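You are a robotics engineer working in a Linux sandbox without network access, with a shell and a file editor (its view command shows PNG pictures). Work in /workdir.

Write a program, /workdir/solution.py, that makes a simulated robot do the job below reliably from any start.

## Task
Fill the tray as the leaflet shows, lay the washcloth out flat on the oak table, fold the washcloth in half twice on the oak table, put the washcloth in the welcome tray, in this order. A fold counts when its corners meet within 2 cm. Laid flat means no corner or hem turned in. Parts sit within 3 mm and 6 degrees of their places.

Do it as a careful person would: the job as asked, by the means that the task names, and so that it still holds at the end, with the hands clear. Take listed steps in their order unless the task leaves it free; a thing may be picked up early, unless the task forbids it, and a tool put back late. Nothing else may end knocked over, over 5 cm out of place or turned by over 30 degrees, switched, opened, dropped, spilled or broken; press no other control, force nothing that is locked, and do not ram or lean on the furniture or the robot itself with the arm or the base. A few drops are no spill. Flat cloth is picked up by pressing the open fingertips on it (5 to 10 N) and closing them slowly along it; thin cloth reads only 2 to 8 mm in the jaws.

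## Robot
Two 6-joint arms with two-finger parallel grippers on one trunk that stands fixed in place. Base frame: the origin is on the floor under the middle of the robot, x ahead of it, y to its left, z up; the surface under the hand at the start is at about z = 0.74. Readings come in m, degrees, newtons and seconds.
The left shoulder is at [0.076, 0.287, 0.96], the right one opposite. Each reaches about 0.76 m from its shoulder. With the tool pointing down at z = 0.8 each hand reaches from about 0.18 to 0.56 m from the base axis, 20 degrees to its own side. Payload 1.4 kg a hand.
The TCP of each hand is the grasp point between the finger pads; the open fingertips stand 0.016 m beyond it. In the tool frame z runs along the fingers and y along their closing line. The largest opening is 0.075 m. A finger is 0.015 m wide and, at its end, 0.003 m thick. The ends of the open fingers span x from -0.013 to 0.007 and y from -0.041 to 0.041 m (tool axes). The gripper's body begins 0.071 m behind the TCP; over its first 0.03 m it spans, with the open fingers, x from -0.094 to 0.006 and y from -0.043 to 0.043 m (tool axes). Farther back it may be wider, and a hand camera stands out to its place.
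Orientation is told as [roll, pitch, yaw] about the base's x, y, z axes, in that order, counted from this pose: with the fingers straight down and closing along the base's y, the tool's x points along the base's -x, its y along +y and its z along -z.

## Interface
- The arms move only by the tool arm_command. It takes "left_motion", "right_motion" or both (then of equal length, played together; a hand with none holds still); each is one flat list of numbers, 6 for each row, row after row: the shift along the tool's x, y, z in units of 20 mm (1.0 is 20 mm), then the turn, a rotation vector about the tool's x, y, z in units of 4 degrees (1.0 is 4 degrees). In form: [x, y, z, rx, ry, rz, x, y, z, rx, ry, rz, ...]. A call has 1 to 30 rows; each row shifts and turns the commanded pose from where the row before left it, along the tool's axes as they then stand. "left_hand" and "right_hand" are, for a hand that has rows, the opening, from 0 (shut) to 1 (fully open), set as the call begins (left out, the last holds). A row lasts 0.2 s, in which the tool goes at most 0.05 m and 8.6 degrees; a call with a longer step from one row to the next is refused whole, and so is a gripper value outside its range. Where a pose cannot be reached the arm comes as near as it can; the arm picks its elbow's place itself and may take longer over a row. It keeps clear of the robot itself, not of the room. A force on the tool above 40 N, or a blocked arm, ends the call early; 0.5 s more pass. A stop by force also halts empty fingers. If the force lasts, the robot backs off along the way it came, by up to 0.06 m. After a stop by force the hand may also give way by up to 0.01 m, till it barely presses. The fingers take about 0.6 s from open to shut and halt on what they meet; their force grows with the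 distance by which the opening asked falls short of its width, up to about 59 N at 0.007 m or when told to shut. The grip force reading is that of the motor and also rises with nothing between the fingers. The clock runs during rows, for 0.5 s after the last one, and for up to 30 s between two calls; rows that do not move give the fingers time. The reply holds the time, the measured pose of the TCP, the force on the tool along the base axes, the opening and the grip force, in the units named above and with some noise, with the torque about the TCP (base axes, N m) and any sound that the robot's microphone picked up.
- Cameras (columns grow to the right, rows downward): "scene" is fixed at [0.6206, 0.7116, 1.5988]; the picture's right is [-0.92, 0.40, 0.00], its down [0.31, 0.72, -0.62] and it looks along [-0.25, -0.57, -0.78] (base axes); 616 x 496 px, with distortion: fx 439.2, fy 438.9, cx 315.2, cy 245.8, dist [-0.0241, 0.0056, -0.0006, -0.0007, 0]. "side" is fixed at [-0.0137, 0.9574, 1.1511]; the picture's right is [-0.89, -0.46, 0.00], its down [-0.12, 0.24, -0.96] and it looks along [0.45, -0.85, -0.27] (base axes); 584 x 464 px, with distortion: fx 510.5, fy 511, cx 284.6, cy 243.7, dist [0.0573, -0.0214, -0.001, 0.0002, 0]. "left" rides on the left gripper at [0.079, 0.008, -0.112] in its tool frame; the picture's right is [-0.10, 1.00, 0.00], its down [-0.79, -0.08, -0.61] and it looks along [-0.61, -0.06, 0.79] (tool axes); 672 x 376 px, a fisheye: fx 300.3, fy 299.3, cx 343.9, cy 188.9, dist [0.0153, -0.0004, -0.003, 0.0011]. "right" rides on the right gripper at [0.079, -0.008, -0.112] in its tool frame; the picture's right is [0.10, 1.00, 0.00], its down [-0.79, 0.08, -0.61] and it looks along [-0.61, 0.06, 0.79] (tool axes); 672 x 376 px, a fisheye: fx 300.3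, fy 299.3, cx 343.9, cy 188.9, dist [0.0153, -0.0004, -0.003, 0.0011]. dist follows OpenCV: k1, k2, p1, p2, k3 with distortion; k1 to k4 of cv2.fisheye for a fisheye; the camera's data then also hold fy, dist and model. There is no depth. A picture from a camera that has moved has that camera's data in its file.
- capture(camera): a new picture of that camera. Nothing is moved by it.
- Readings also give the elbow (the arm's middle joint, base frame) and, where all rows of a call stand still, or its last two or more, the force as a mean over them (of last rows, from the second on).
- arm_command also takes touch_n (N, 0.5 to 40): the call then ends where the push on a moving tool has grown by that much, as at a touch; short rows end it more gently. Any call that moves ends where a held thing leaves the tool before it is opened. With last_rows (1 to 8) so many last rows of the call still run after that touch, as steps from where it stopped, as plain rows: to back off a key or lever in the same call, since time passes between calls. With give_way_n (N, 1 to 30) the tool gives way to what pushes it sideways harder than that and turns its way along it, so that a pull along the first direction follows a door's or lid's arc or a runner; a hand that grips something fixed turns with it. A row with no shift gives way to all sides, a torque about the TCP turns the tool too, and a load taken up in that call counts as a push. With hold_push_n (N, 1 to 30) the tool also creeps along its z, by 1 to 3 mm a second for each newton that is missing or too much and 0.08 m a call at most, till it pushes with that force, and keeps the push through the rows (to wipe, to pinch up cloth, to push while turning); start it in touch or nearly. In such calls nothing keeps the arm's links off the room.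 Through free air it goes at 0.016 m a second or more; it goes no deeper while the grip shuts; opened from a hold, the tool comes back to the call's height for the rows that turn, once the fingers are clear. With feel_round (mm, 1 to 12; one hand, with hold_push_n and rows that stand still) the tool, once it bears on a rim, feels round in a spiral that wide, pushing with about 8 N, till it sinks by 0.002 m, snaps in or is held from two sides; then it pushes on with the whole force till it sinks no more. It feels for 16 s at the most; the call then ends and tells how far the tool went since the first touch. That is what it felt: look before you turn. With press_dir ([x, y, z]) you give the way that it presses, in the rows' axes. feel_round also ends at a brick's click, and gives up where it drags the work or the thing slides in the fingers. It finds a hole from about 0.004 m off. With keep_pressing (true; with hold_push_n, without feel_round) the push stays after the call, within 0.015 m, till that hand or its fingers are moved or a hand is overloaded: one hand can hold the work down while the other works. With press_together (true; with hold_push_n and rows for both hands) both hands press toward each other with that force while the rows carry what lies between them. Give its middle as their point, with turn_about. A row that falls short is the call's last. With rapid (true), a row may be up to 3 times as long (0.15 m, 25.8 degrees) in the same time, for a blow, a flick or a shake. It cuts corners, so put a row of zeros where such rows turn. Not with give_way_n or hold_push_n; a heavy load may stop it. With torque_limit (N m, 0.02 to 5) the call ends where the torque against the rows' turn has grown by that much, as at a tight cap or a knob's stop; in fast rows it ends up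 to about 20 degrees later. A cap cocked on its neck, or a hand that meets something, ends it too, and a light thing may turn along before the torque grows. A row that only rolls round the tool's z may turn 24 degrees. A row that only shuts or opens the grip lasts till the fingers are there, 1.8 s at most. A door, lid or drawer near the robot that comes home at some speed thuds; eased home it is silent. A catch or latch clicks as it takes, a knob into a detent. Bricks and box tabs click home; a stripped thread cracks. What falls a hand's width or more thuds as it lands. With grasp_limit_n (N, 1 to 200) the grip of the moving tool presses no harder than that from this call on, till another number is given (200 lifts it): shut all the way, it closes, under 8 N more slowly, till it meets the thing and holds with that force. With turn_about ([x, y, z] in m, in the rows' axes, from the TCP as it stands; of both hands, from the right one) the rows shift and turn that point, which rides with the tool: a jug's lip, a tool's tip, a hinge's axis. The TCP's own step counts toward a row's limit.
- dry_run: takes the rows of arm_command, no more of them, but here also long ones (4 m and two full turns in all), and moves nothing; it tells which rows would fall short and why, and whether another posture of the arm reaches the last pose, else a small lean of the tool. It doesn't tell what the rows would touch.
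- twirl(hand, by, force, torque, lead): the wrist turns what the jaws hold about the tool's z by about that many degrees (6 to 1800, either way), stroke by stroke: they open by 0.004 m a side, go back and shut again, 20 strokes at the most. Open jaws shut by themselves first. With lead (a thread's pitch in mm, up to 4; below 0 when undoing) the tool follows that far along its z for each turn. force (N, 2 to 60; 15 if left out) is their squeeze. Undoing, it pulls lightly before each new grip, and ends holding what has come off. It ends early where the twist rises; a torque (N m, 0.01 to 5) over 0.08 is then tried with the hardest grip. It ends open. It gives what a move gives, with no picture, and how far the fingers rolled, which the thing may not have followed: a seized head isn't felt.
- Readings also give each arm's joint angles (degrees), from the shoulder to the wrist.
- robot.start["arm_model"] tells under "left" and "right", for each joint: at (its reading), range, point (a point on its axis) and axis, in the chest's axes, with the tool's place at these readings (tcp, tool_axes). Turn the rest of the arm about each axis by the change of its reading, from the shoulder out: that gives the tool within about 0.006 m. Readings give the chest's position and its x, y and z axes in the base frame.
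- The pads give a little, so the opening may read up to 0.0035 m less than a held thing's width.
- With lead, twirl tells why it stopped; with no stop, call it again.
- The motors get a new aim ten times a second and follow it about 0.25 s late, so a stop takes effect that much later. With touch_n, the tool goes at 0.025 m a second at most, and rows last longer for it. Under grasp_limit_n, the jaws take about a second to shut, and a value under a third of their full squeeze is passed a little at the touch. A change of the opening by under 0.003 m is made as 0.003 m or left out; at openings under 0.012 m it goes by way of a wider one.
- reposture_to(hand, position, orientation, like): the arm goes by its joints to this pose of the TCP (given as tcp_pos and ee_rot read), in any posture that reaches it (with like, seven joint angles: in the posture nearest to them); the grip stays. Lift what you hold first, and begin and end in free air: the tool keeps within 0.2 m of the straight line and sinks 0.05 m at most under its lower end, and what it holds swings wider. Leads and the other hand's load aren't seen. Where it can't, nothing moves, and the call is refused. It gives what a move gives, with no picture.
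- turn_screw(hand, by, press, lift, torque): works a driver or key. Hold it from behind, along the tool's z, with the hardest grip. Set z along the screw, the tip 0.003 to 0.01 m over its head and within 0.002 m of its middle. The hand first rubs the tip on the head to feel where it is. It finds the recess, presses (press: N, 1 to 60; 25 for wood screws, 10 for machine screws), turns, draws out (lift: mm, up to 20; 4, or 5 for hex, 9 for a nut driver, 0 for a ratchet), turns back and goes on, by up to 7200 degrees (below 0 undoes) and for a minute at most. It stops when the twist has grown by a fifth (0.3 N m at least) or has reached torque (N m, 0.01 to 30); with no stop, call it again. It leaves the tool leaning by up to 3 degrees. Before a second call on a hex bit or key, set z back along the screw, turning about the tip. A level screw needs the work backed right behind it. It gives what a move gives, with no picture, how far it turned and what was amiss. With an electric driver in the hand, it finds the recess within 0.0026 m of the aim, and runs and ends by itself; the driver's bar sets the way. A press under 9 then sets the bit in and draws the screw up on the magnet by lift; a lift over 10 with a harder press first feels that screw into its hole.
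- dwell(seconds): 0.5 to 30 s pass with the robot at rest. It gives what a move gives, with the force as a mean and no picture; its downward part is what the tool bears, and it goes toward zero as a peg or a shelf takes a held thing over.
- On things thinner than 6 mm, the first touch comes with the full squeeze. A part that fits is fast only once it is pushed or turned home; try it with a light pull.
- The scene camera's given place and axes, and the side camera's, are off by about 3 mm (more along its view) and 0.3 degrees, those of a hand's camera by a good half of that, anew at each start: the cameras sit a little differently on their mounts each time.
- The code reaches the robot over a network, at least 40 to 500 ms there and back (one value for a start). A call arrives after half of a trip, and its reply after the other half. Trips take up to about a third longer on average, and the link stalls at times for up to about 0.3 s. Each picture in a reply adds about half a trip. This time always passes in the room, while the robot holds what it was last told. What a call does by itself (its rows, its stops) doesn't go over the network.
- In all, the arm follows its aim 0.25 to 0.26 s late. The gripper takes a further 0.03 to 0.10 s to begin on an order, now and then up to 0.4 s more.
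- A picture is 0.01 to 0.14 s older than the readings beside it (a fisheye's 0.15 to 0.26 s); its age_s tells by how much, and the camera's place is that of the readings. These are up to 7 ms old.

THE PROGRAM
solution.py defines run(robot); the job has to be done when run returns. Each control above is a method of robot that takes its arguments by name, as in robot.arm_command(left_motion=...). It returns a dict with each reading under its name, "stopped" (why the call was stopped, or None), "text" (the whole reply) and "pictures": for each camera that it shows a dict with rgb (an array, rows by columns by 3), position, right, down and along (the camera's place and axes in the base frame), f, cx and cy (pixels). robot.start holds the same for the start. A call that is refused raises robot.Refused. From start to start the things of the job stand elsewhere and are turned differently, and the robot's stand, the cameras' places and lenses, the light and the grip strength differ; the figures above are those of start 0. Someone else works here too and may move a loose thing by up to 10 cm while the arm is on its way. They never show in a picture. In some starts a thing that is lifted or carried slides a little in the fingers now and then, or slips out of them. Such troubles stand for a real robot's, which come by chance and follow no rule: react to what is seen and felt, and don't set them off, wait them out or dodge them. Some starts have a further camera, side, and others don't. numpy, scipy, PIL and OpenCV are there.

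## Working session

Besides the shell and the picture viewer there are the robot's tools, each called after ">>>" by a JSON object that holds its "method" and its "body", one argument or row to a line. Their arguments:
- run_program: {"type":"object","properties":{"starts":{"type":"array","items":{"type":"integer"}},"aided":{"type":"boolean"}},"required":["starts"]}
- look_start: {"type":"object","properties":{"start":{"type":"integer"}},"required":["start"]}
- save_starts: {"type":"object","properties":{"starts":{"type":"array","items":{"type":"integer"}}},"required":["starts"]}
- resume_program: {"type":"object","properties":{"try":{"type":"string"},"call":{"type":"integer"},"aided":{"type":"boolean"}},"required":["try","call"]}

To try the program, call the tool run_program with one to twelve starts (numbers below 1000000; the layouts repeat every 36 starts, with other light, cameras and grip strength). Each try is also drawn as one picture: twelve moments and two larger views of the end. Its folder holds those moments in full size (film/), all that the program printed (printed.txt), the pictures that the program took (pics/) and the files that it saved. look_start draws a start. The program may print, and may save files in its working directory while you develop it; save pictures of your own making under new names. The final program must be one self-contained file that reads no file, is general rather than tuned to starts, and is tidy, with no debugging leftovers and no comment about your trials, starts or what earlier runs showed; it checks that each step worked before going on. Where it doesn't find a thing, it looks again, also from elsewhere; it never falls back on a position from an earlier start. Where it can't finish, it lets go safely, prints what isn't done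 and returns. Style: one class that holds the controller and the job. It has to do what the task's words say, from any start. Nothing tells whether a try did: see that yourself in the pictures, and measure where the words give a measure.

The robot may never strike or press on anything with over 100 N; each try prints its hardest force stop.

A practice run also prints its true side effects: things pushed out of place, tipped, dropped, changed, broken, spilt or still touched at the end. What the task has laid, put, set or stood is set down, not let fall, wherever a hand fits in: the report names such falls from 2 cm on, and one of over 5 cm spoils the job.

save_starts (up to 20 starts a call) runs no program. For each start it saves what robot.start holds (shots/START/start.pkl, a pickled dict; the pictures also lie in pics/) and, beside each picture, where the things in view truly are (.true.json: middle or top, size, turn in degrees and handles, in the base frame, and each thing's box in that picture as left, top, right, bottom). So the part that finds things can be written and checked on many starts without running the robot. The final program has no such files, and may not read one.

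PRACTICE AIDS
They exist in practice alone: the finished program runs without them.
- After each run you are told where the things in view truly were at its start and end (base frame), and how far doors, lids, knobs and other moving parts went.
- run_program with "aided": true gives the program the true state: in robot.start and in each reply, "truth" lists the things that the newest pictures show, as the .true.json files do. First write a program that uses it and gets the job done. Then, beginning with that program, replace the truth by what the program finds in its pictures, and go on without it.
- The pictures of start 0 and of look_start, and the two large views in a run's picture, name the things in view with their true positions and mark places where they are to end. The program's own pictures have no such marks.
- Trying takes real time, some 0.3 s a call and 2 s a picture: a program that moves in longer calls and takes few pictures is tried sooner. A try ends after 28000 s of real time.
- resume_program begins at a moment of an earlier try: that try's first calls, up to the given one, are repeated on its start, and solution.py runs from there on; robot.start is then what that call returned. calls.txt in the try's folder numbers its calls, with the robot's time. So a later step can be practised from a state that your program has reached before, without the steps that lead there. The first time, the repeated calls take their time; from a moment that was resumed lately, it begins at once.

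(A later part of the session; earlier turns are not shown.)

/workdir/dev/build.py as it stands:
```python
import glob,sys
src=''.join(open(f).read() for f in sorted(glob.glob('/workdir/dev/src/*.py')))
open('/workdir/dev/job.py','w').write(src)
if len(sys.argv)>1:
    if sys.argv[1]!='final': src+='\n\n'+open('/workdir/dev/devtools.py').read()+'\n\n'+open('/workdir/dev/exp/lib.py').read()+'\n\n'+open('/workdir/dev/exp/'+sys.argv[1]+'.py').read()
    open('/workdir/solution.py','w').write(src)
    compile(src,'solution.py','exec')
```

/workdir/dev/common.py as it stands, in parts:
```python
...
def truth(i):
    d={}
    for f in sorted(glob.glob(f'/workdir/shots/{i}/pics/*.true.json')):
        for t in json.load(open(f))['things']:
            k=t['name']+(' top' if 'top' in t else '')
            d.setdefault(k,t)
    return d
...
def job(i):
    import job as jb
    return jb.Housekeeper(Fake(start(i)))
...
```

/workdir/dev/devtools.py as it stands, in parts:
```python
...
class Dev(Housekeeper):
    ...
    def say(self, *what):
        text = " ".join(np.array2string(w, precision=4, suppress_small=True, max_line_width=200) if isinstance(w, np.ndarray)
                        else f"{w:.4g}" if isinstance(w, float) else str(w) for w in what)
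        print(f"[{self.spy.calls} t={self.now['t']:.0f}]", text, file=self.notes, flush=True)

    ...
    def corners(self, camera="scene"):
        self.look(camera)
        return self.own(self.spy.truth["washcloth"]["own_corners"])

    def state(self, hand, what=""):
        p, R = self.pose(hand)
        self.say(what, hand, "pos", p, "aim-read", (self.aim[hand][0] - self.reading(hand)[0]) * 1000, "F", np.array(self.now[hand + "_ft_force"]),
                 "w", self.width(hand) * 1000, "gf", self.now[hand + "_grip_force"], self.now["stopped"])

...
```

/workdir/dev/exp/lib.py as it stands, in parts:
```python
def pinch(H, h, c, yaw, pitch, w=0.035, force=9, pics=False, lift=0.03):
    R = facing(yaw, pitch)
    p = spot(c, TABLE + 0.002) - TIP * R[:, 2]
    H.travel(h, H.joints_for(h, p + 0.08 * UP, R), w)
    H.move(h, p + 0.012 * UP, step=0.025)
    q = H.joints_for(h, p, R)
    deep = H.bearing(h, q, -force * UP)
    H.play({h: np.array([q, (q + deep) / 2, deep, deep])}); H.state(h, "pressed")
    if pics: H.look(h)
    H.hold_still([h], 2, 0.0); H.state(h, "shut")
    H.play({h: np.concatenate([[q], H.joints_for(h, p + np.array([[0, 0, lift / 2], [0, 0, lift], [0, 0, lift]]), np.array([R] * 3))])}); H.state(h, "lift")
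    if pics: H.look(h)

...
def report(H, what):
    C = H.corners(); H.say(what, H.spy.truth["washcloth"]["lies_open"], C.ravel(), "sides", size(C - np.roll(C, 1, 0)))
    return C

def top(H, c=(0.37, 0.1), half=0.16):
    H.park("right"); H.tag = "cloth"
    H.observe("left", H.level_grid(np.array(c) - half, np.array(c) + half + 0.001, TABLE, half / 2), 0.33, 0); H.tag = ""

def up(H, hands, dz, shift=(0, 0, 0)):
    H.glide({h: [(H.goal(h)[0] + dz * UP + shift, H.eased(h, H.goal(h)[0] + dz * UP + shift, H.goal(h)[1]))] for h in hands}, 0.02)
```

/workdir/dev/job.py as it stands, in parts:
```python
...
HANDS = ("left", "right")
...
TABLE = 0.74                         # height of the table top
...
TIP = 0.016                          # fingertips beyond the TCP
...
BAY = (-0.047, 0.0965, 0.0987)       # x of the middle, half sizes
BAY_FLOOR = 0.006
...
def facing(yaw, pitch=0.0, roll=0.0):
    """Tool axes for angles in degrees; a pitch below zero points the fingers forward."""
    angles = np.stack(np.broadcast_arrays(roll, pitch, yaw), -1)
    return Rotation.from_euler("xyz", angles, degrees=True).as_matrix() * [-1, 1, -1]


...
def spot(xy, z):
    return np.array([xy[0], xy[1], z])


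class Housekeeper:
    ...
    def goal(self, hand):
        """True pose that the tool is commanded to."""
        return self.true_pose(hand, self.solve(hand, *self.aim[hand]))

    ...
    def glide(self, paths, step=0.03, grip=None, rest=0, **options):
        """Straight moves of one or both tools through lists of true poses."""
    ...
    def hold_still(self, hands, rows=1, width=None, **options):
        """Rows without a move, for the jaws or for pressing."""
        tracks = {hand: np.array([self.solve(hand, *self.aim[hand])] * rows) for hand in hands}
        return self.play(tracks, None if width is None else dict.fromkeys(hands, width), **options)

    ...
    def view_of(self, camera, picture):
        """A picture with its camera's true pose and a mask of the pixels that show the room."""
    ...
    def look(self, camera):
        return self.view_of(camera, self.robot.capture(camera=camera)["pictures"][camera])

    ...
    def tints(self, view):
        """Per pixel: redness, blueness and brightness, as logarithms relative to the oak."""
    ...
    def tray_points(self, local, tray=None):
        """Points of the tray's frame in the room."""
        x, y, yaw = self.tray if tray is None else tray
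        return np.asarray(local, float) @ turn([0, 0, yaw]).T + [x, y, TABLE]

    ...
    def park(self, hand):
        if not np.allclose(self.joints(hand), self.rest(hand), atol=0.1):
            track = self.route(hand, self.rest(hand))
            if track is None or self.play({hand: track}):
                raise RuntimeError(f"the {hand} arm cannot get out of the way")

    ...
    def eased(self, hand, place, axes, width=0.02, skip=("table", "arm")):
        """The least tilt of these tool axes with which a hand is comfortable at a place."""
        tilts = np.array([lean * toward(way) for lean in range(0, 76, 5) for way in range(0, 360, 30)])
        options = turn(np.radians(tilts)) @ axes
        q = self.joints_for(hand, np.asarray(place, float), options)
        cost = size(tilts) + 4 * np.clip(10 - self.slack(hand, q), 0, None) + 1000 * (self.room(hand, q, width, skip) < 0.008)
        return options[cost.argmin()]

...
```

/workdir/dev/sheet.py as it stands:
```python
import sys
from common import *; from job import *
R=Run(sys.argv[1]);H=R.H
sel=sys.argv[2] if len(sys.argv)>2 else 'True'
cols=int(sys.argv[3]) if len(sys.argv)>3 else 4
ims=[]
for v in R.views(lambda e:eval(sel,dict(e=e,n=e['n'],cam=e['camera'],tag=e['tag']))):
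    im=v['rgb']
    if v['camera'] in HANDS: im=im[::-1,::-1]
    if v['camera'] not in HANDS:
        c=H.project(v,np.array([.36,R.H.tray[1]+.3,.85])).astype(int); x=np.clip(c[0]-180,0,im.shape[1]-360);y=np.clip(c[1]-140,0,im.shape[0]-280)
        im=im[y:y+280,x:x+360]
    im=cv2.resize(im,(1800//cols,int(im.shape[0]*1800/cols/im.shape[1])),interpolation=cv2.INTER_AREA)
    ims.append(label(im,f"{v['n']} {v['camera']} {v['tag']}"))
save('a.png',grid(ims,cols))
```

View /workdir/v/a.png

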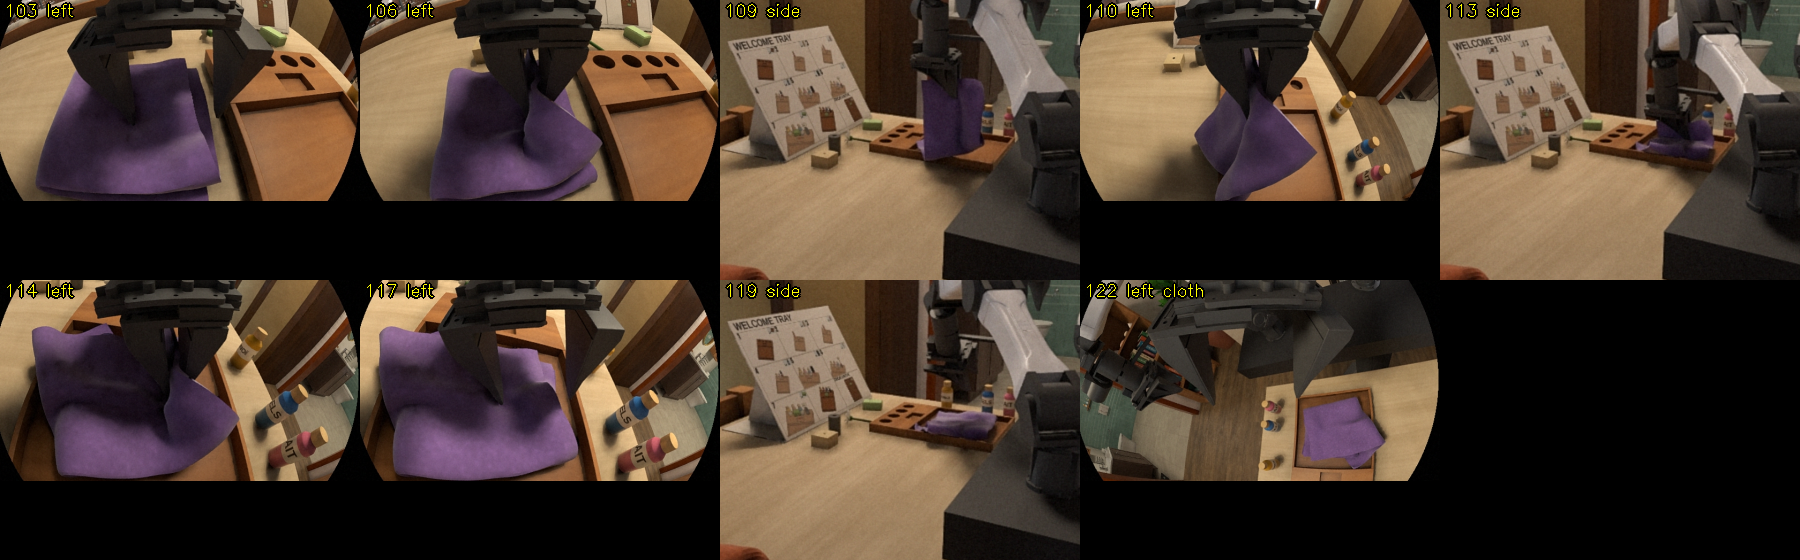

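```bash
cd /workdir/dev; sed -i 's/def pinch(H, h, c, yaw, pitch, w=0.035, force=9, pics=False, lift=0.03):/def pinch(H, h, c, yaw, pitch, w=0.035, force=9, pics=False, lift=0.03, roll=0, high=0.002):/; s/    R = facing(yaw, pitch)$/    R = facing(yaw, pitch, roll)/; s/p = spot(c, TABLE + 0.002) - TIP/p = spot(c, TABLE + high) - TIP/' exp/lib.py; cat > exp/p2.py <<'E'
RESUME = ("013_start0", 76)
def experiment(H):
    C = H.corners()
    H.park("right")
    h = "left"
    mid = (C[2] + C[1]) / 2 - [0.07, 0, 0]
    pinch(H, h, mid + [0, 0.019, 0], 0, -10, 0.054, pics=True, lift=0.015, roll=3, high=0.003)
    C = report(H, "pinched")
    start = H.goal(h)[0]; end = (C[3] + C[0]) / 2 - [0.07, 0.036, 0]
    pts = [start + s * (end - start) for s in (0.1, 0.3, 0.5, 0.7, 0.9, 1.0, 1.0)]
    pts = [spot(p, TABLE + TIP + z) for p, z in zip(pts, (0.045, 0.085, 0.10, 0.085, 0.055, 0.03, 0.02))]
    path = [(p, H.eased(h, p, facing(0, 0, -40 * s))) for p, s in zip(pts, (0, 0.2, 0.4, 0.7, 1, 1, 1))]
    H.glide({h: path}, 0.02); H.state(h); report(H, "over"); H.look(h)
    H.hold_still([h], 1, 0.04); H.look(h)
    up(H, [h], 0.02, (0, 0.04, 0)); H.look(h)
    up(H, [h], 0.08); H.look("side"); C = report(H, "folded")
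    H.say("miss", (C - C.mean(0)).ravel() * 1000)
    c = C.mean(0)
    pinch(H, h, c + [-0.072, -0.14 + 0.02, 0], 0, -5, 0.075, pics=True, lift=0.015, roll=6, high=0.006)
    C = report(H, "pinched")
    bay = H.tray_points([BAY[0], 0, BAY_FLOOR + TIP])
    p0 = H.goal(h)[0]
    pts = [p0 + [-0.02, -0.03, 0.04], bay + [0, 0.15, 0.08], bay + [0, 0.06, 0.08], bay + [0, 0.0, 0.06], bay + [0, -0.04, 0.03], bay + [0, -0.045, 0.008]]
    path = [(p, H.eased(h, p, facing(0))) for p in pts]
    H.glide({h: path[:3]}, 0.015); H.look("side"); H.look(h); report(H, "hang")
    H.glide({h: path[3:]}, 0.015); H.look("side"); H.look(h); report(H, "in")
    H.hold_still([h], 1, 0.06); H.look(h)
    up(H, [h], 0.1); H.look("side"); C = report(H, "free")
    H.say("miss", (C - C.mean(0)).ravel() * 1000, "bay", bay)
    top(H, bay[:2], 0.1)
E
python3 build.py p2
```

```text
(no output)
```

>>> {"method": "resume_program", "body": {
  "try": "013_start0",
  "call": 76,
  "aided": true
}}

```text
start 0: the program ran to its end; ended at 221 s after 43 calls; force stops 0; side effects: none; picture: runs/015_start0/film.png
truly, at the start (base frame, m): monoi flask middle [0.43, -0.341, 0.779], turned -104.0 degrees; lotion flask middle [0.261, -0.349, 0.779], turned 59.0 degrees; bath salts flask middle [0.318, -0.346, 0.779], turned 75.0 degrees; guest soap middle [0.608, -0.24, 0.752], turned -160.0 degrees; bud vase middle [0.591, -0.013, 0.764], turned -142.0 degrees; tiare flower middle [0.58, -0.112, 0.751], turned 138.0 degrees; washcloth middle [0.373, 0.149, 0.758], its own corners [[0.385, 0.245, 0.743], [0.411, 0.144, 0.743], [0.427, -0.003, 0.754], [0.255, 0.192, 0.743]], 38% lying open; oak table top [0.525, 0.375, 0.74], turned -90.0 degrees; welcome tray top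 [0.333, -0.175, 0.746], turned -90.0 degrees; welcome tray middle [0.38, -0.175, 0.751], turned -90.0 degrees; flower block middle [0.575, 0.055, 0.754], turned -90.0 degrees
truly, at the end (base frame, m): monoi flask middle [0.43, -0.341, 0.779], turned -104.0 degrees; lotion flask middle [0.261, -0.349, 0.779], turned 59.0 degrees; bath salts flask middle [0.318, -0.346, 0.779], turned 75.0 degrees; guest soap middle [0.608, -0.24, 0.752], turned -160.0 degrees; bud vase middle [0.591, -0.013, 0.764], turned -142.0 degrees; tiare flower middle [0.58, -0.112, 0.751], turned 138.0 degrees; washcloth middle [0.344, -0.192, 0.76], its own corners [[0.408, -0.114, 0.749], [0.407, -0.129, 0.774], [0.407, -0.113, 0.763], [0.407, -0.116, 0.757]], 24% lying open; oak table top [0.525, 0.375, 0.74], turned -90.0 degrees; welcome tray top [0.333, -0.175, 0.746], turned -90.0 degrees; welcome tray middle [0.38, -0.175, 0.751], turned -90.0 degrees
cpu 1.3 t 220.4 calls 119
```

```bash
cd /workdir/dev; cat ../runs/015_*/notes.txt | cut -c1-300; python3 sheet.py 015 'cam!="scene"' 5; tail -1 ../runs/015*/calls.txt
```

```text
[81 t=168] pressed left pos [ 0.4104 -0.0363  0.7569] aim-read [-13.6763  11.7286 -28.855 ] F [-1.6  0.2  7.5] w 53.6 gf 0 None
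[83 t=174] shut left pos [ 0.4085 -0.0264  0.7576] aim-read [-11.6763   1.6286 -29.255 ] F [-0.4  0.2  9.9] w 8 gf 30 None
[84 t=176] lift left pos [ 0.4119 -0.0317  0.7693] aim-read [-0.4896 -7.2189  4.6507] F [ 0.6  0.9 -0.4] w 7.2 gf 27 None
[86 t=176] pinched 0.47 [ 0.4929  0.2334  0.743   0.4667 -0.0503  0.755   0.4746 -0.0564  0.76    0.4868  0.2285  0.761 ] sides [0.0196 0.2852 0.0112 0.2851]
[87 t=182]  left pos [0.4218 0.1967 0.7777] aim-read [-2.0912 -1.8168 -1.662 ] F [-1.9 -0.8  1. ] w 6.8 gf 25 None
[88 t=182] over 0.25 [0.4928 0.2314 0.743  0.4772 0.1766 0.782  0.4833 0.1785 0.79   0.4888 0.2275 0.757 ] sides [0.0151 0.0691 0.0102 0.0593]
[96 t=188] folded 0.26 [0.4928 0.2314 0.743  0.4846 0.2105 0.766  0.4898 0.2294 0.757  0.4908 0.2284 0.751 ] sides [0.0088 0.0322 0.0216 0.0062]
[96 t=188] miss [  3.3226   6.4632 -11.25    -4.9121 -14.4459  11.75     0.3004   4.4969   2.75     1.2891   3.4858  -3.25  ]
[99 t=194] pressed left pos [0.4164 0.1033 0.7605] aim-read [-11.0328   5.2483 -20.0683] F [-1.5  0.1  8.6] w 74.8 gf 0.1 None
[101 t=197] shut left pos [0.4143 0.1153 0.7655] aim-read [ -8.3328  -7.2517 -24.9683] F [-0.3  1.8 11.1] w 12.4 gf 57.5 None
[102 t=198] lift left pos [0.4166 0.1129 0.7754] aim-read [-0.2372 -9.8796  1.6212] F [ 0.3  0.1 -0.4] w 12 gf 54.1 None
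[104 t=198] pinched 0.2 [0.4837 0.2215 0.743  0.4775 0.2036 0.766  0.4807 0.2185 0.757  0.4817 0.2175 0.751 ] sides [0.0092 0.0298 0.0177 0.0062]
[108 t=204] hang 0.15 [ 0.3838 -0.0374  0.743   0.3808 -0.0413  0.77    0.3809 -0.0313  0.754   0.3819 -0.0354  0.75  ] sides [0.0075 0.0275 0.0189 0.0057]
[112 t=209] in 0.19 [ 0.3909 -0.1215  0.749   0.3907 -0.1365  0.774   0.3899 -0.1195  0.763   0.3899 -0.1225  0.757 ] sides [0.0081 0.0292 0.0203 0.0067]
[117 t=214] free 0.24 [ 0.3959 -0.1185  0.749   0.3948 -0.1335  0.774   0.3949 -0.1175  0.763   0.3949 -0.1205  0.757 ] sides [0.0083 0.0292 0.0194 0.0067]
[117 t=214] miss [  0.7947   3.9914 -11.75    -0.3732 -10.9965  13.25    -0.194    5.0025   2.25    -0.2276   2.0027  -3.75  ] bay [ 0.3202 -0.1787  0.762 ]
119 220.7 s capture
```

View /workdir/v/a.png

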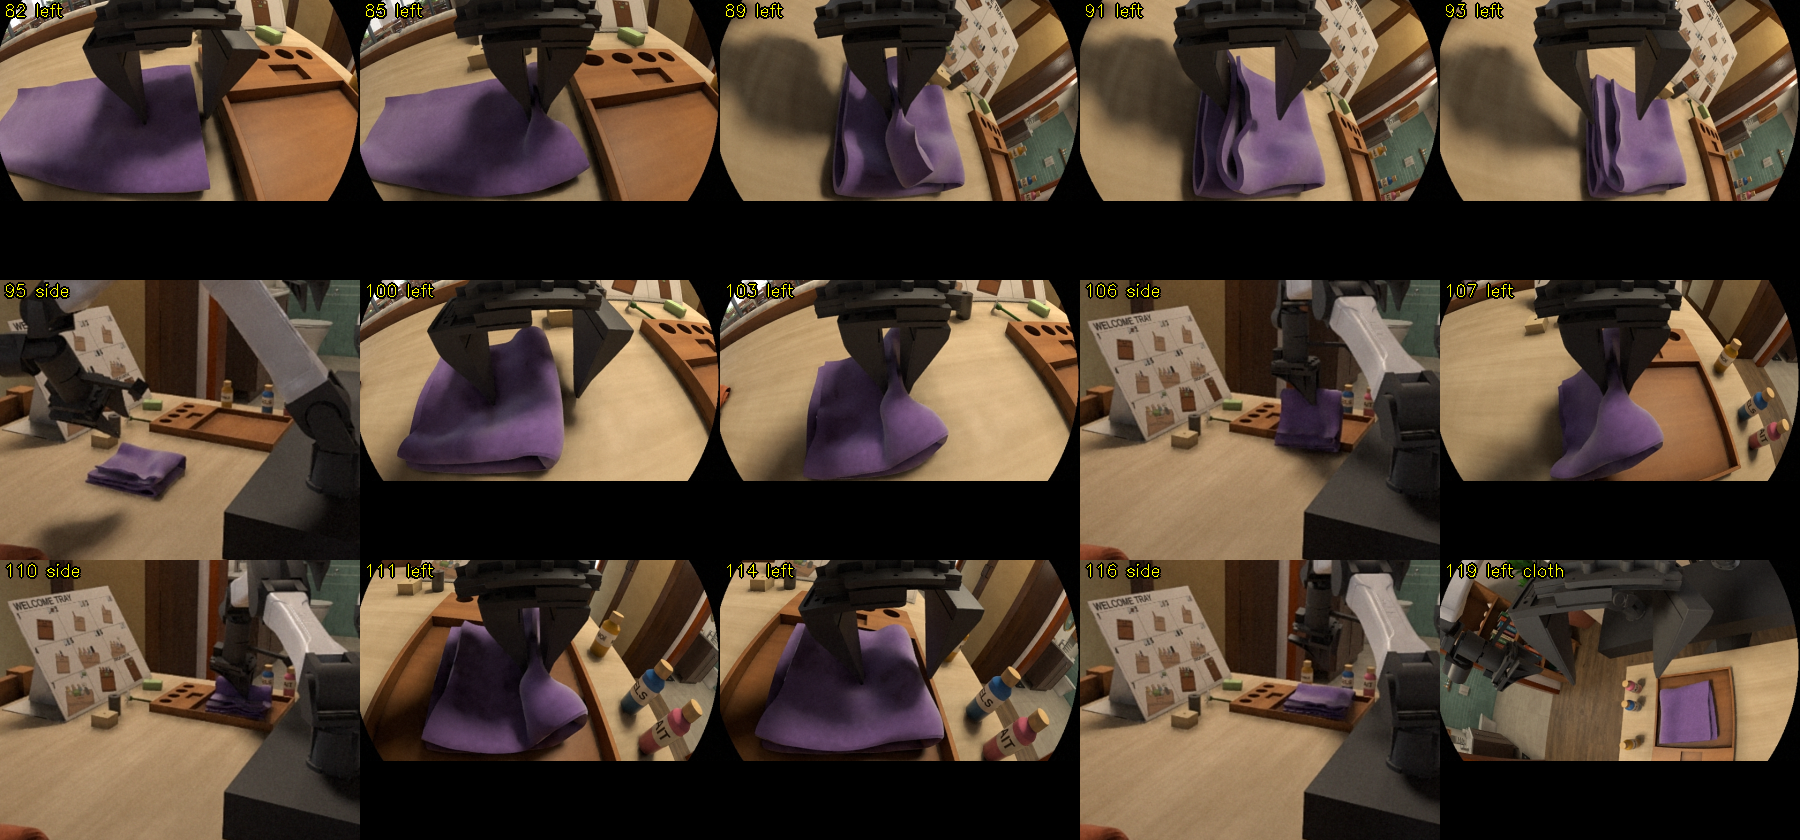

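```bash
cd /workdir/dev; cat > t14.py <<'E'
from common import *; from job import *
rows={}
for i in range(36):
    H=job(i);T=truth(i)
    for cam,p in H.robot.start['pictures'].items():
        if cam not in HANDS: continue
        v=H.view_of(cam,p);t=H.tints(v)
        m=(t[...,1]>.5)&(t[...,0]>-.1)&v['free']
        n,l,st,c=cv2.connectedComponentsWithStats(m.astype(np.uint8))
        if n<2: continue
        k=1+st[1:,4].argmax()
        if st[k,4]<2500: continue
        x=t[cv2.erode((l==k).astype(np.uint8),np.ones((5,5)))>0]
        rows[i,cam]=np.r_[np.percentile(x[:,0],[1,50,99]),np.percentile(x[:,1],[1,50,99]),np.percentile(x[:,2],[1,50,99])]
A=np.array(list(rows.values()));print(len(A));print(A.min(0));print(np.median(A,0));print(A.max(0))
E
python3 t14.py
```

```text
60
[ 0.031  0.098  0.164  0.509  0.596  0.703 -3.179 -1.326 -0.582]
[ 0.068  0.146  0.235  0.533  0.661  0.785 -1.774 -0.74  -0.412]
[ 0.202  0.26   0.578  0.57   0.694  0.982 -1.35  -0.542 -0.29 ]
```

```bash
cd /workdir; ls; ls dev dev/src dev/exp; wc -l dev/src/*.py dev/*.py; cat dev/src/a_head.py dev/src/b_arm.py
```

```text
dev
pics
runs
shots
solution.py
start0
v
dev:
__pycache__
build.py
calib.pkl
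common.py
devtools.py
exp
job.py
kin.py
sheet.py
src
t1.py
t10.py
t11.py
t12.py
t13.py
t14.py
t2.py
t3.py
t4.py
t5.py
t6.py
t7.py
t8.py
t9.py
trayfit.py
zoom.py

dev/exp:
c1.py
c2.py
c3.py
f1.py
f2.py
lib.py
look1.py
p1.py
p2.py

dev/src:
a_head.py
b_arm.py
c_sight.py
d_plan.py
e_reach.py
   101 dev/src/a_head.py
   182 dev/src/b_arm.py
   255 dev/src/c_sight.py
   170 dev/src/d_plan.py
    13 dev/src/e_reach.py
     7 dev/build.py
    67 dev/common.py
   107 dev/devtools.py
   721 dev/job.py
   116 dev/kin.py
    15 dev/sheet.py
    14 dev/t1.py
    22 dev/t10.py
     8 dev/t11.py
    17 dev/t12.py
    19 dev/t13.py
    15 dev/t14.py
     9 dev/t2.py
    18 dev/t3.py
    26 dev/t4.py
    23 dev/t5.py
    20 dev/t6.py
    12 dev/t7.py
    26 dev/t8.py
    24 dev/t9.py
    71 dev/trayfit.py
    10 dev/zoom.py
  2088 total
"""Fill the welcome tray as its leaflet shows, then flatten, fold and stow the washcloth."""
import itertools

import cv2
import numpy as np
from scipy import ndimage, optimize
from scipy.spatial.transform import Rotation

HANDS = ("left", "right")
OTHER = {"left": "right", "right": "left"}
JOINTS = [0, 1, 3, 4, 5, 6]          # the six real joints among the seven readings
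STIFFNESS = np.array([80.0, 80, 80, 10, 10, 10])  # of the joints, N m per radian
UP = np.array([0.0, 0.0, 1.0])
TABLE = 0.74                         # height of the table top
JAW = 0.075                          # largest opening
MOUNT_FRONT, MOUNT_TOP = 0.125, 0.9  # the plate that carries the arms
TIP = 0.016                          # fingertips beyond the TCP

# The tray, in its own frame: origin under its middle, x toward the row of holes.
TRAY_HALF = (0.150, 0.105)
TRAY_TOP = 0.022
BAY = (-0.047, 0.0965, 0.0987)       # x of the middle, half sizes
BAY_FLOOR = 0.006
RECESS = (0.0746, 0.0169, 0.0267)
HOLE_X, HOLE_R = 0.122, 0.0151
HOLE_Y = (0.0700, 0.0231, -0.0238, -0.0701)

# What an arm's readings may be off by: joint zeros, give under gravity, play, base and hand offsets.
FLAW_MEAN = np.r_[np.zeros(6), 0.001, 0.0003, 0.012, 0.012, 0.002, 0.001, 0, 0, -0.005, 0, -0.014, np.zeros(6)]
FLAW_SPREAD = np.r_[0.015, 0.015, 0.015, 0.045, 0.035, 0.04, 0.0003, 0.0005, 0.006, 0.006, 0.002, 0.001,
                    0.012, 0.005, 0.004, 0.005, 0.007, 0.0015, 0.0015, 0.002, 0.003, 0.003, 0.003]

# The hand's shape in its tool frame: points on a finger (y from its pad) and balls (x, y, z, radius).
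FINGER = np.array([[0, 0, 0.016], [0, 0.003, 0.016], [0.007, 0.004, 0.009], [-0.013, 0.003, 0.007], [0.008, 0, -0.005],
                   [0.008, 0.007, -0.02], [-0.012, 0.006, -0.01], [-0.033, 0.005, -0.02], [-0.033, 0, -0.02],
                   [0.009, 0.016, -0.043], [-0.02, 0.01, -0.04], [-0.05, 0.008, -0.043], [0.01, 0.026, -0.066],
                   [-0.03, 0.02, -0.066], [-0.07, 0.015, -0.066]])
BALLS = np.array([[x, y, -0.089, 0.02] for x in (-0.076, -0.044, -0.012) for y in (-0.025, 0, 0.025)]
                 + [[-0.044, 0, -0.13, 0.035], [-0.044, 0, -0.17, 0.042], [0.01, 0, -0.125, 0.012],
                    [0.045, 0, -0.125, 0.012], [0.09, 0, -0.122, 0.025]])


def turn(vector):
    """Rotation matrix (or matrices) of a rotation vector in radians."""
    return Rotation.from_rotvec(vector).as_matrix()


def twist(matrix):
    """Rotation vector of a rotation matrix."""
    return Rotation.from_matrix(matrix).as_rotvec()


def facing(yaw, pitch=0.0, roll=0.0):
    """Tool axes for angles in degrees; a pitch below zero points the fingers forward."""
    angles = np.stack(np.broadcast_arrays(roll, pitch, yaw), -1)
    return Rotation.from_euler("xyz", angles, degrees=True).as_matrix() * [-1, 1, -1]


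def unit(vector):
    vector = np.asarray(vector, float)
    return vector / (np.linalg.norm(vector, axis=-1, keepdims=True) + 1e-12)


def size(vector):
    return np.linalg.norm(vector, axis=-1)


def heading(vector):
    """Direction of a vector in the table's plane, in degrees."""
    return np.degrees(np.arctan2(vector[1], vector[0]))


def toward(degrees):
    """Level unit vector of a heading."""
    angle = np.radians(degrees)
    return np.stack([np.cos(angle), np.sin(angle), 0 * angle], -1)


def wrap(degrees, period=360):
    return (degrees + period / 2) % period - period / 2


def spot(xy, z):
    return np.array([xy[0], xy[1], z])


class Housekeeper:
    """Controller of the two arms, their sight, and the job."""

    def __init__(self, robot):
        self.robot = robot
        self.now = robot.start
        self.arm = {h: self.read_arm(h) for h in HANDS}
        self.flaw = {h: FLAW_MEAN.copy() for h in HANDS}
        self.aim = {h: self.reading(h) for h in HANDS}
        self.mount = {h: self.read_mount(h) for h in HANDS}
        self.dice = np.random.default_rng(0)
        self.clutter = 0.085
        self.tray = None
        self.sightings = []
        self.things = {}

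    # ------------------------------------------------------------------ kinematics

    def read_arm(self, hand):
        """Link lengths and joint ranges from the robot's description of an arm."""
        model = self.robot.start["arm_model"][hand]
        chest = np.array(self.robot.start["chest position"])
        at = np.radians(model["at"])[JOINTS]
        point = np.array(model["point"])[JOINTS] + chest
        roll_axis = unit(model["axis"][6])
        wrist = point[5] + roll_axis * ((point[4] - point[5]) @ roll_axis)
        forearm = point[3] - point[2]
        return dict(
            side=1 if hand == "right" else -1, range=np.radians(model["range"])[JOINTS],
            base=spot(point[0], point[1, 2]), lead=size(point[1, :2] - point[0, :2]),
            upper=size(point[2] - point[1]), fore=size(forearm), link=size(wrist - point[3]),
            kink=at[1] + at[2] - np.arctan2(size(forearm[:2]), forearm[2]),
            wrist=np.array(model["tool_axes"]) @ (wrist - chest - model["tcp"]))

    def read_mount(self, hand):
        """Place and axes of a hand's camera in its tool frame."""
        picture = self.robot.start["pictures"][hand]
        place, axes = self.reading(hand)
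        return axes.T @ (picture["position"] - place), axes.T @ self.given_axes(picture)

    def reading(self, hand):
        roll, pitch, yaw = self.now[hand + "_ee_rot"]
        return np.array(self.now[hand + "_tcp_pos"]), facing(yaw, pitch, roll)

    def chain(self, hand, q):
        """Tool place, tool axes and the points shoulder, elbow, forearm's end and wrist."""
        arm = self.arm[hand]
        q = np.moveaxis(np.asarray(q), -1, 0)[..., None]
        swing = np.degrees(arm["side"] * q[0, ..., 0])
        out, across = toward(swing), toward(swing + 90)
        slope = q[1] + q[2] + q[3]
        shoulder = arm["base"] + arm["lead"] * out
        elbow = shoulder + arm["upper"] * (np.sin(q[1]) * out + np.cos(q[1]) * UP)
        bend = q[1] + q[2] - arm["kink"]
        end = elbow + arm["fore"] * (np.sin(bend) * out + np.cos(bend) * UP)
        link = np.sin(slope) * out + np.cos(slope) * UP
        back = np.cos(slope) * out - np.sin(slope) * UP
        lean, roll = arm["side"] * (np.pi / 2 - q[4]), arm["side"] * q[5]
        beside = np.cos(lean) * across - np.sin(lean) * link
        axes = np.stack([np.cos(roll) * back + np.sin(roll) * beside, np.cos(roll) * beside - np.sin(roll) * back,
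                         np.cos(lean) * link + np.sin(lean) * across], -1)
        wrist = end + arm["link"] * link
        return wrist - axes @ arm["wrist"], axes, (shoulder, elbow, end, wrist), (out, across, back)

    def solve(self, hand, place, axes):
        """Joint angles for tool poses; the elbow is left straight where a pose is too far."""
        arm = self.arm[hand]
        reach = place + axes @ arm["wrist"] - arm["base"]
        swing = np.arctan2(reach[..., 1], reach[..., 0])
        out, across = toward(np.degrees(swing)), toward(np.degrees(swing) + 90)
        along = axes[..., 2]
        slope = np.arctan2((along * out).sum(-1), along[..., 2]) % (2 * np.pi)
        r = size(reach[..., :2]) - arm["lead"] - arm["link"] * np.sin(slope)
        z = reach[..., 2] - arm["link"] * np.cos(slope)
        upper, fore = arm["upper"], arm["fore"]
        bend = np.arccos(np.clip((r * r + z * z - upper ** 2 - fore ** 2) / (2 * upper * fore), -1, 1))
        lift = np.arctan2(r, z) - np.arctan2(fore * np.sin(bend), upper + fore * np.cos(bend))
        ahead = np.sin(slope)[..., None] * UP - np.cos(slope)[..., None] * out
        lean = np.arcsin(np.clip((along * across).sum(-1), -1, 1))
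        roll = np.arctan2((axes[..., 1] * ahead).sum(-1), -(axes[..., 0] * ahead).sum(-1))
        side = arm["side"]
        return np.stack([side * swing, lift, bend + arm["kink"], slope - lift - bend - arm["kink"],
                         np.pi / 2 - side * lean, side * roll], -1)

    def slack(self, hand, q):
        """Degrees to the nearest joint limit or to a straight elbow."""
        arm = self.arm[hand]
        room = np.minimum(q - arm["range"][:, 0], arm["range"][:, 1] - q).min(-1)
        return np.degrees(np.minimum(room, (q[..., 2] - arm["kink"] - 0.1) / 2))

    def give(self, hand, q, flaw):
        """How far each joint truly stands from its reading."""
        place, axes, (shoulder, elbow, end, wrist), (out, across, back) = self.chain(hand, q)
        grip = place + axes @ [-0.035, 0, -0.1]
        masses = [(1.47, (shoulder + elbow) / 2), (0.98, (elbow + end) / 2), (0.87, (end + 3 * wrist) / 4), (0.75, grip)]
        load = [9.8 * sum(m * ((c - pivot) * out).sum(-1) for m, c in masses[k:])
                for k, pivot in enumerate((shoulder, elbow, end))]
        load.append(self.arm[hand]["side"] * (back * np.cross(grip - wrist, -7.35 * UP)).sum(-1))
        load = np.stack(load, -1)
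        error = np.zeros(np.shape(q)) + flaw[:6]
        error[..., 1:5] += flaw[6:10] * load
        error[..., 3:5] += flaw[10:12] * np.tanh(load[..., 2:] / 0.05)
        return error

    def true_pose(self, hand, q, flaw=None):
        """Where the tool truly is at these joint readings."""
        flaw = self.flaw[hand] if flaw is None else flaw
        place, axes = self.chain(hand, q + self.give(hand, q, flaw))[:2]
        base, tilt = self.arm[hand]["base"], turn([flaw[15], flaw[16], 0])
        return (place + axes @ flaw[17:20] - base) @ tilt.T + base + flaw[12:15], tilt @ axes @ turn(flaw[20:23])

    def joints_for(self, hand, place, axes):
        """Joint readings at which the tool truly has this pose."""
        flaw = self.flaw[hand]
        base, tilt = self.arm[hand]["base"], turn([flaw[15], flaw[16], 0])
        axes = tilt.T @ axes @ turn(flaw[20:23]).T
        q = self.solve(hand, (place - base - flaw[12:15]) @ tilt + base - axes @ flaw[17:20], axes)
        readings = q - self.give(hand, q - flaw[:6], flaw)
        straight = q[..., 2] < self.arm[hand]["kink"] + 0.02
        readings[..., 2] = np.where(straight, self.arm[hand]["kink"], readings[..., 2])
        return readings

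    def joints(self, hand):
        return self.solve(hand, *self.reading(hand))

    def pose(self, hand):
        """True pose of the tool now."""
        return self.true_pose(hand, self.joints(hand))

    def goal(self, hand):
        """True pose that the tool is commanded to."""
        return self.true_pose(hand, self.solve(hand, *self.aim[hand]))

    def width(self, hand):
        return self.now[hand + "_gripper_width"]

    # ------------------------------------------------------------------ motion

    def play(self, tracks, grip=None, **options):
        """Run joint tracks of one or both hands as rows; returns why it stopped early, if it did."""
        count = max(len(track) for track in tracks.values())
        poses = {}
        for hand, track in tracks.items():
            track = np.concatenate([track] + [track[-1:]] * (count - len(track)))
            if self.slack(hand, track[-1]) < 0:
                raise RuntimeError(f"a pose is beyond the {hand} arm")
            poses[hand] = list(zip(*self.chain(hand, track)[:2]))
        for hand, width in (grip or {}).items():
            options[hand + "_hand"] = float(np.clip(width / JAW, 0, 1))
        for first in range(0, count, 30):
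            for hand in tracks:
                rows = []
                for place, axes in poses[hand][first:first + 30]:
                    was, old = self.aim[hand]
                    rows += [*(old.T @ (place - was) / 0.02), *(np.degrees(twist(old.T @ axes)) / 4)]
                    self.aim[hand] = place, axes
                options[hand + "_motion"] = [round(float(value), 5) for value in rows]
            self.now = self.robot.arm_command(**options)
            why = self.now["stopped"] or next((text for key, text in self.now.items() if "out of reach" in key), None)
            for hand in tracks:
                if why:
                    self.aim[hand] = self.reading(hand)
            if why:
                return why
        return None

    def lines(self, paths, step=0.03):
        """Joint tracks that take one or both tools, in step, on straight lines through true poses."""
        was = {hand: self.goal(hand) for hand in paths}
        tracks = {hand: [] for hand in paths}
        for leg in zip(*paths.values()):
            shifts = {hand: (np.asarray(place, float) - was[hand][0], twist(was[hand][1].T @ (was[hand][1] if axes is None else axes)))
                      for hand, (place, axes) in zip(paths, leg)}
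            count = max(max(size(shift) / step, np.degrees(size(spin)) / min(7.5, 400 * step)) for shift, spin in shifts.values())
            share = np.linspace(0, 1, int(count) + 2)[1:, None]
            for hand, (shift, spin) in shifts.items():
                places, turns = was[hand][0] + share * shift, was[hand][1] @ turn(share * spin)
                tracks[hand].append(self.joints_for(hand, places, turns))
                was[hand] = places[-1], turns[-1]
        return {hand: np.concatenate(track) for hand, track in tracks.items()}

    def glide(self, paths, step=0.03, grip=None, rest=0, **options):
        """Straight moves of one or both tools through lists of true poses."""
        tracks = self.lines(paths, step)
        for hand, track in tracks.items():
            if self.slack(hand, track).min() < 0:
                raise RuntimeError(f"a straight move is beyond the {hand} arm")
            tracks[hand] = np.concatenate([track] + [track[-1:]] * rest)
        return self.play(tracks, None if grip is None else dict.fromkeys(paths, grip), **options)

    def move(self, hand, place, axes=None, step=0.03, **options):
        return self.glide({hand: [(place, axes)]}, step, **options)

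    def hold_still(self, hands, rows=1, width=None, **options):
        """Rows without a move, for the jaws or for pressing."""
        tracks = {hand: np.array([self.solve(hand, *self.aim[hand])] * rows) for hand in hands}
        return self.play(tracks, None if width is None else dict.fromkeys(hands, width), **options)
```

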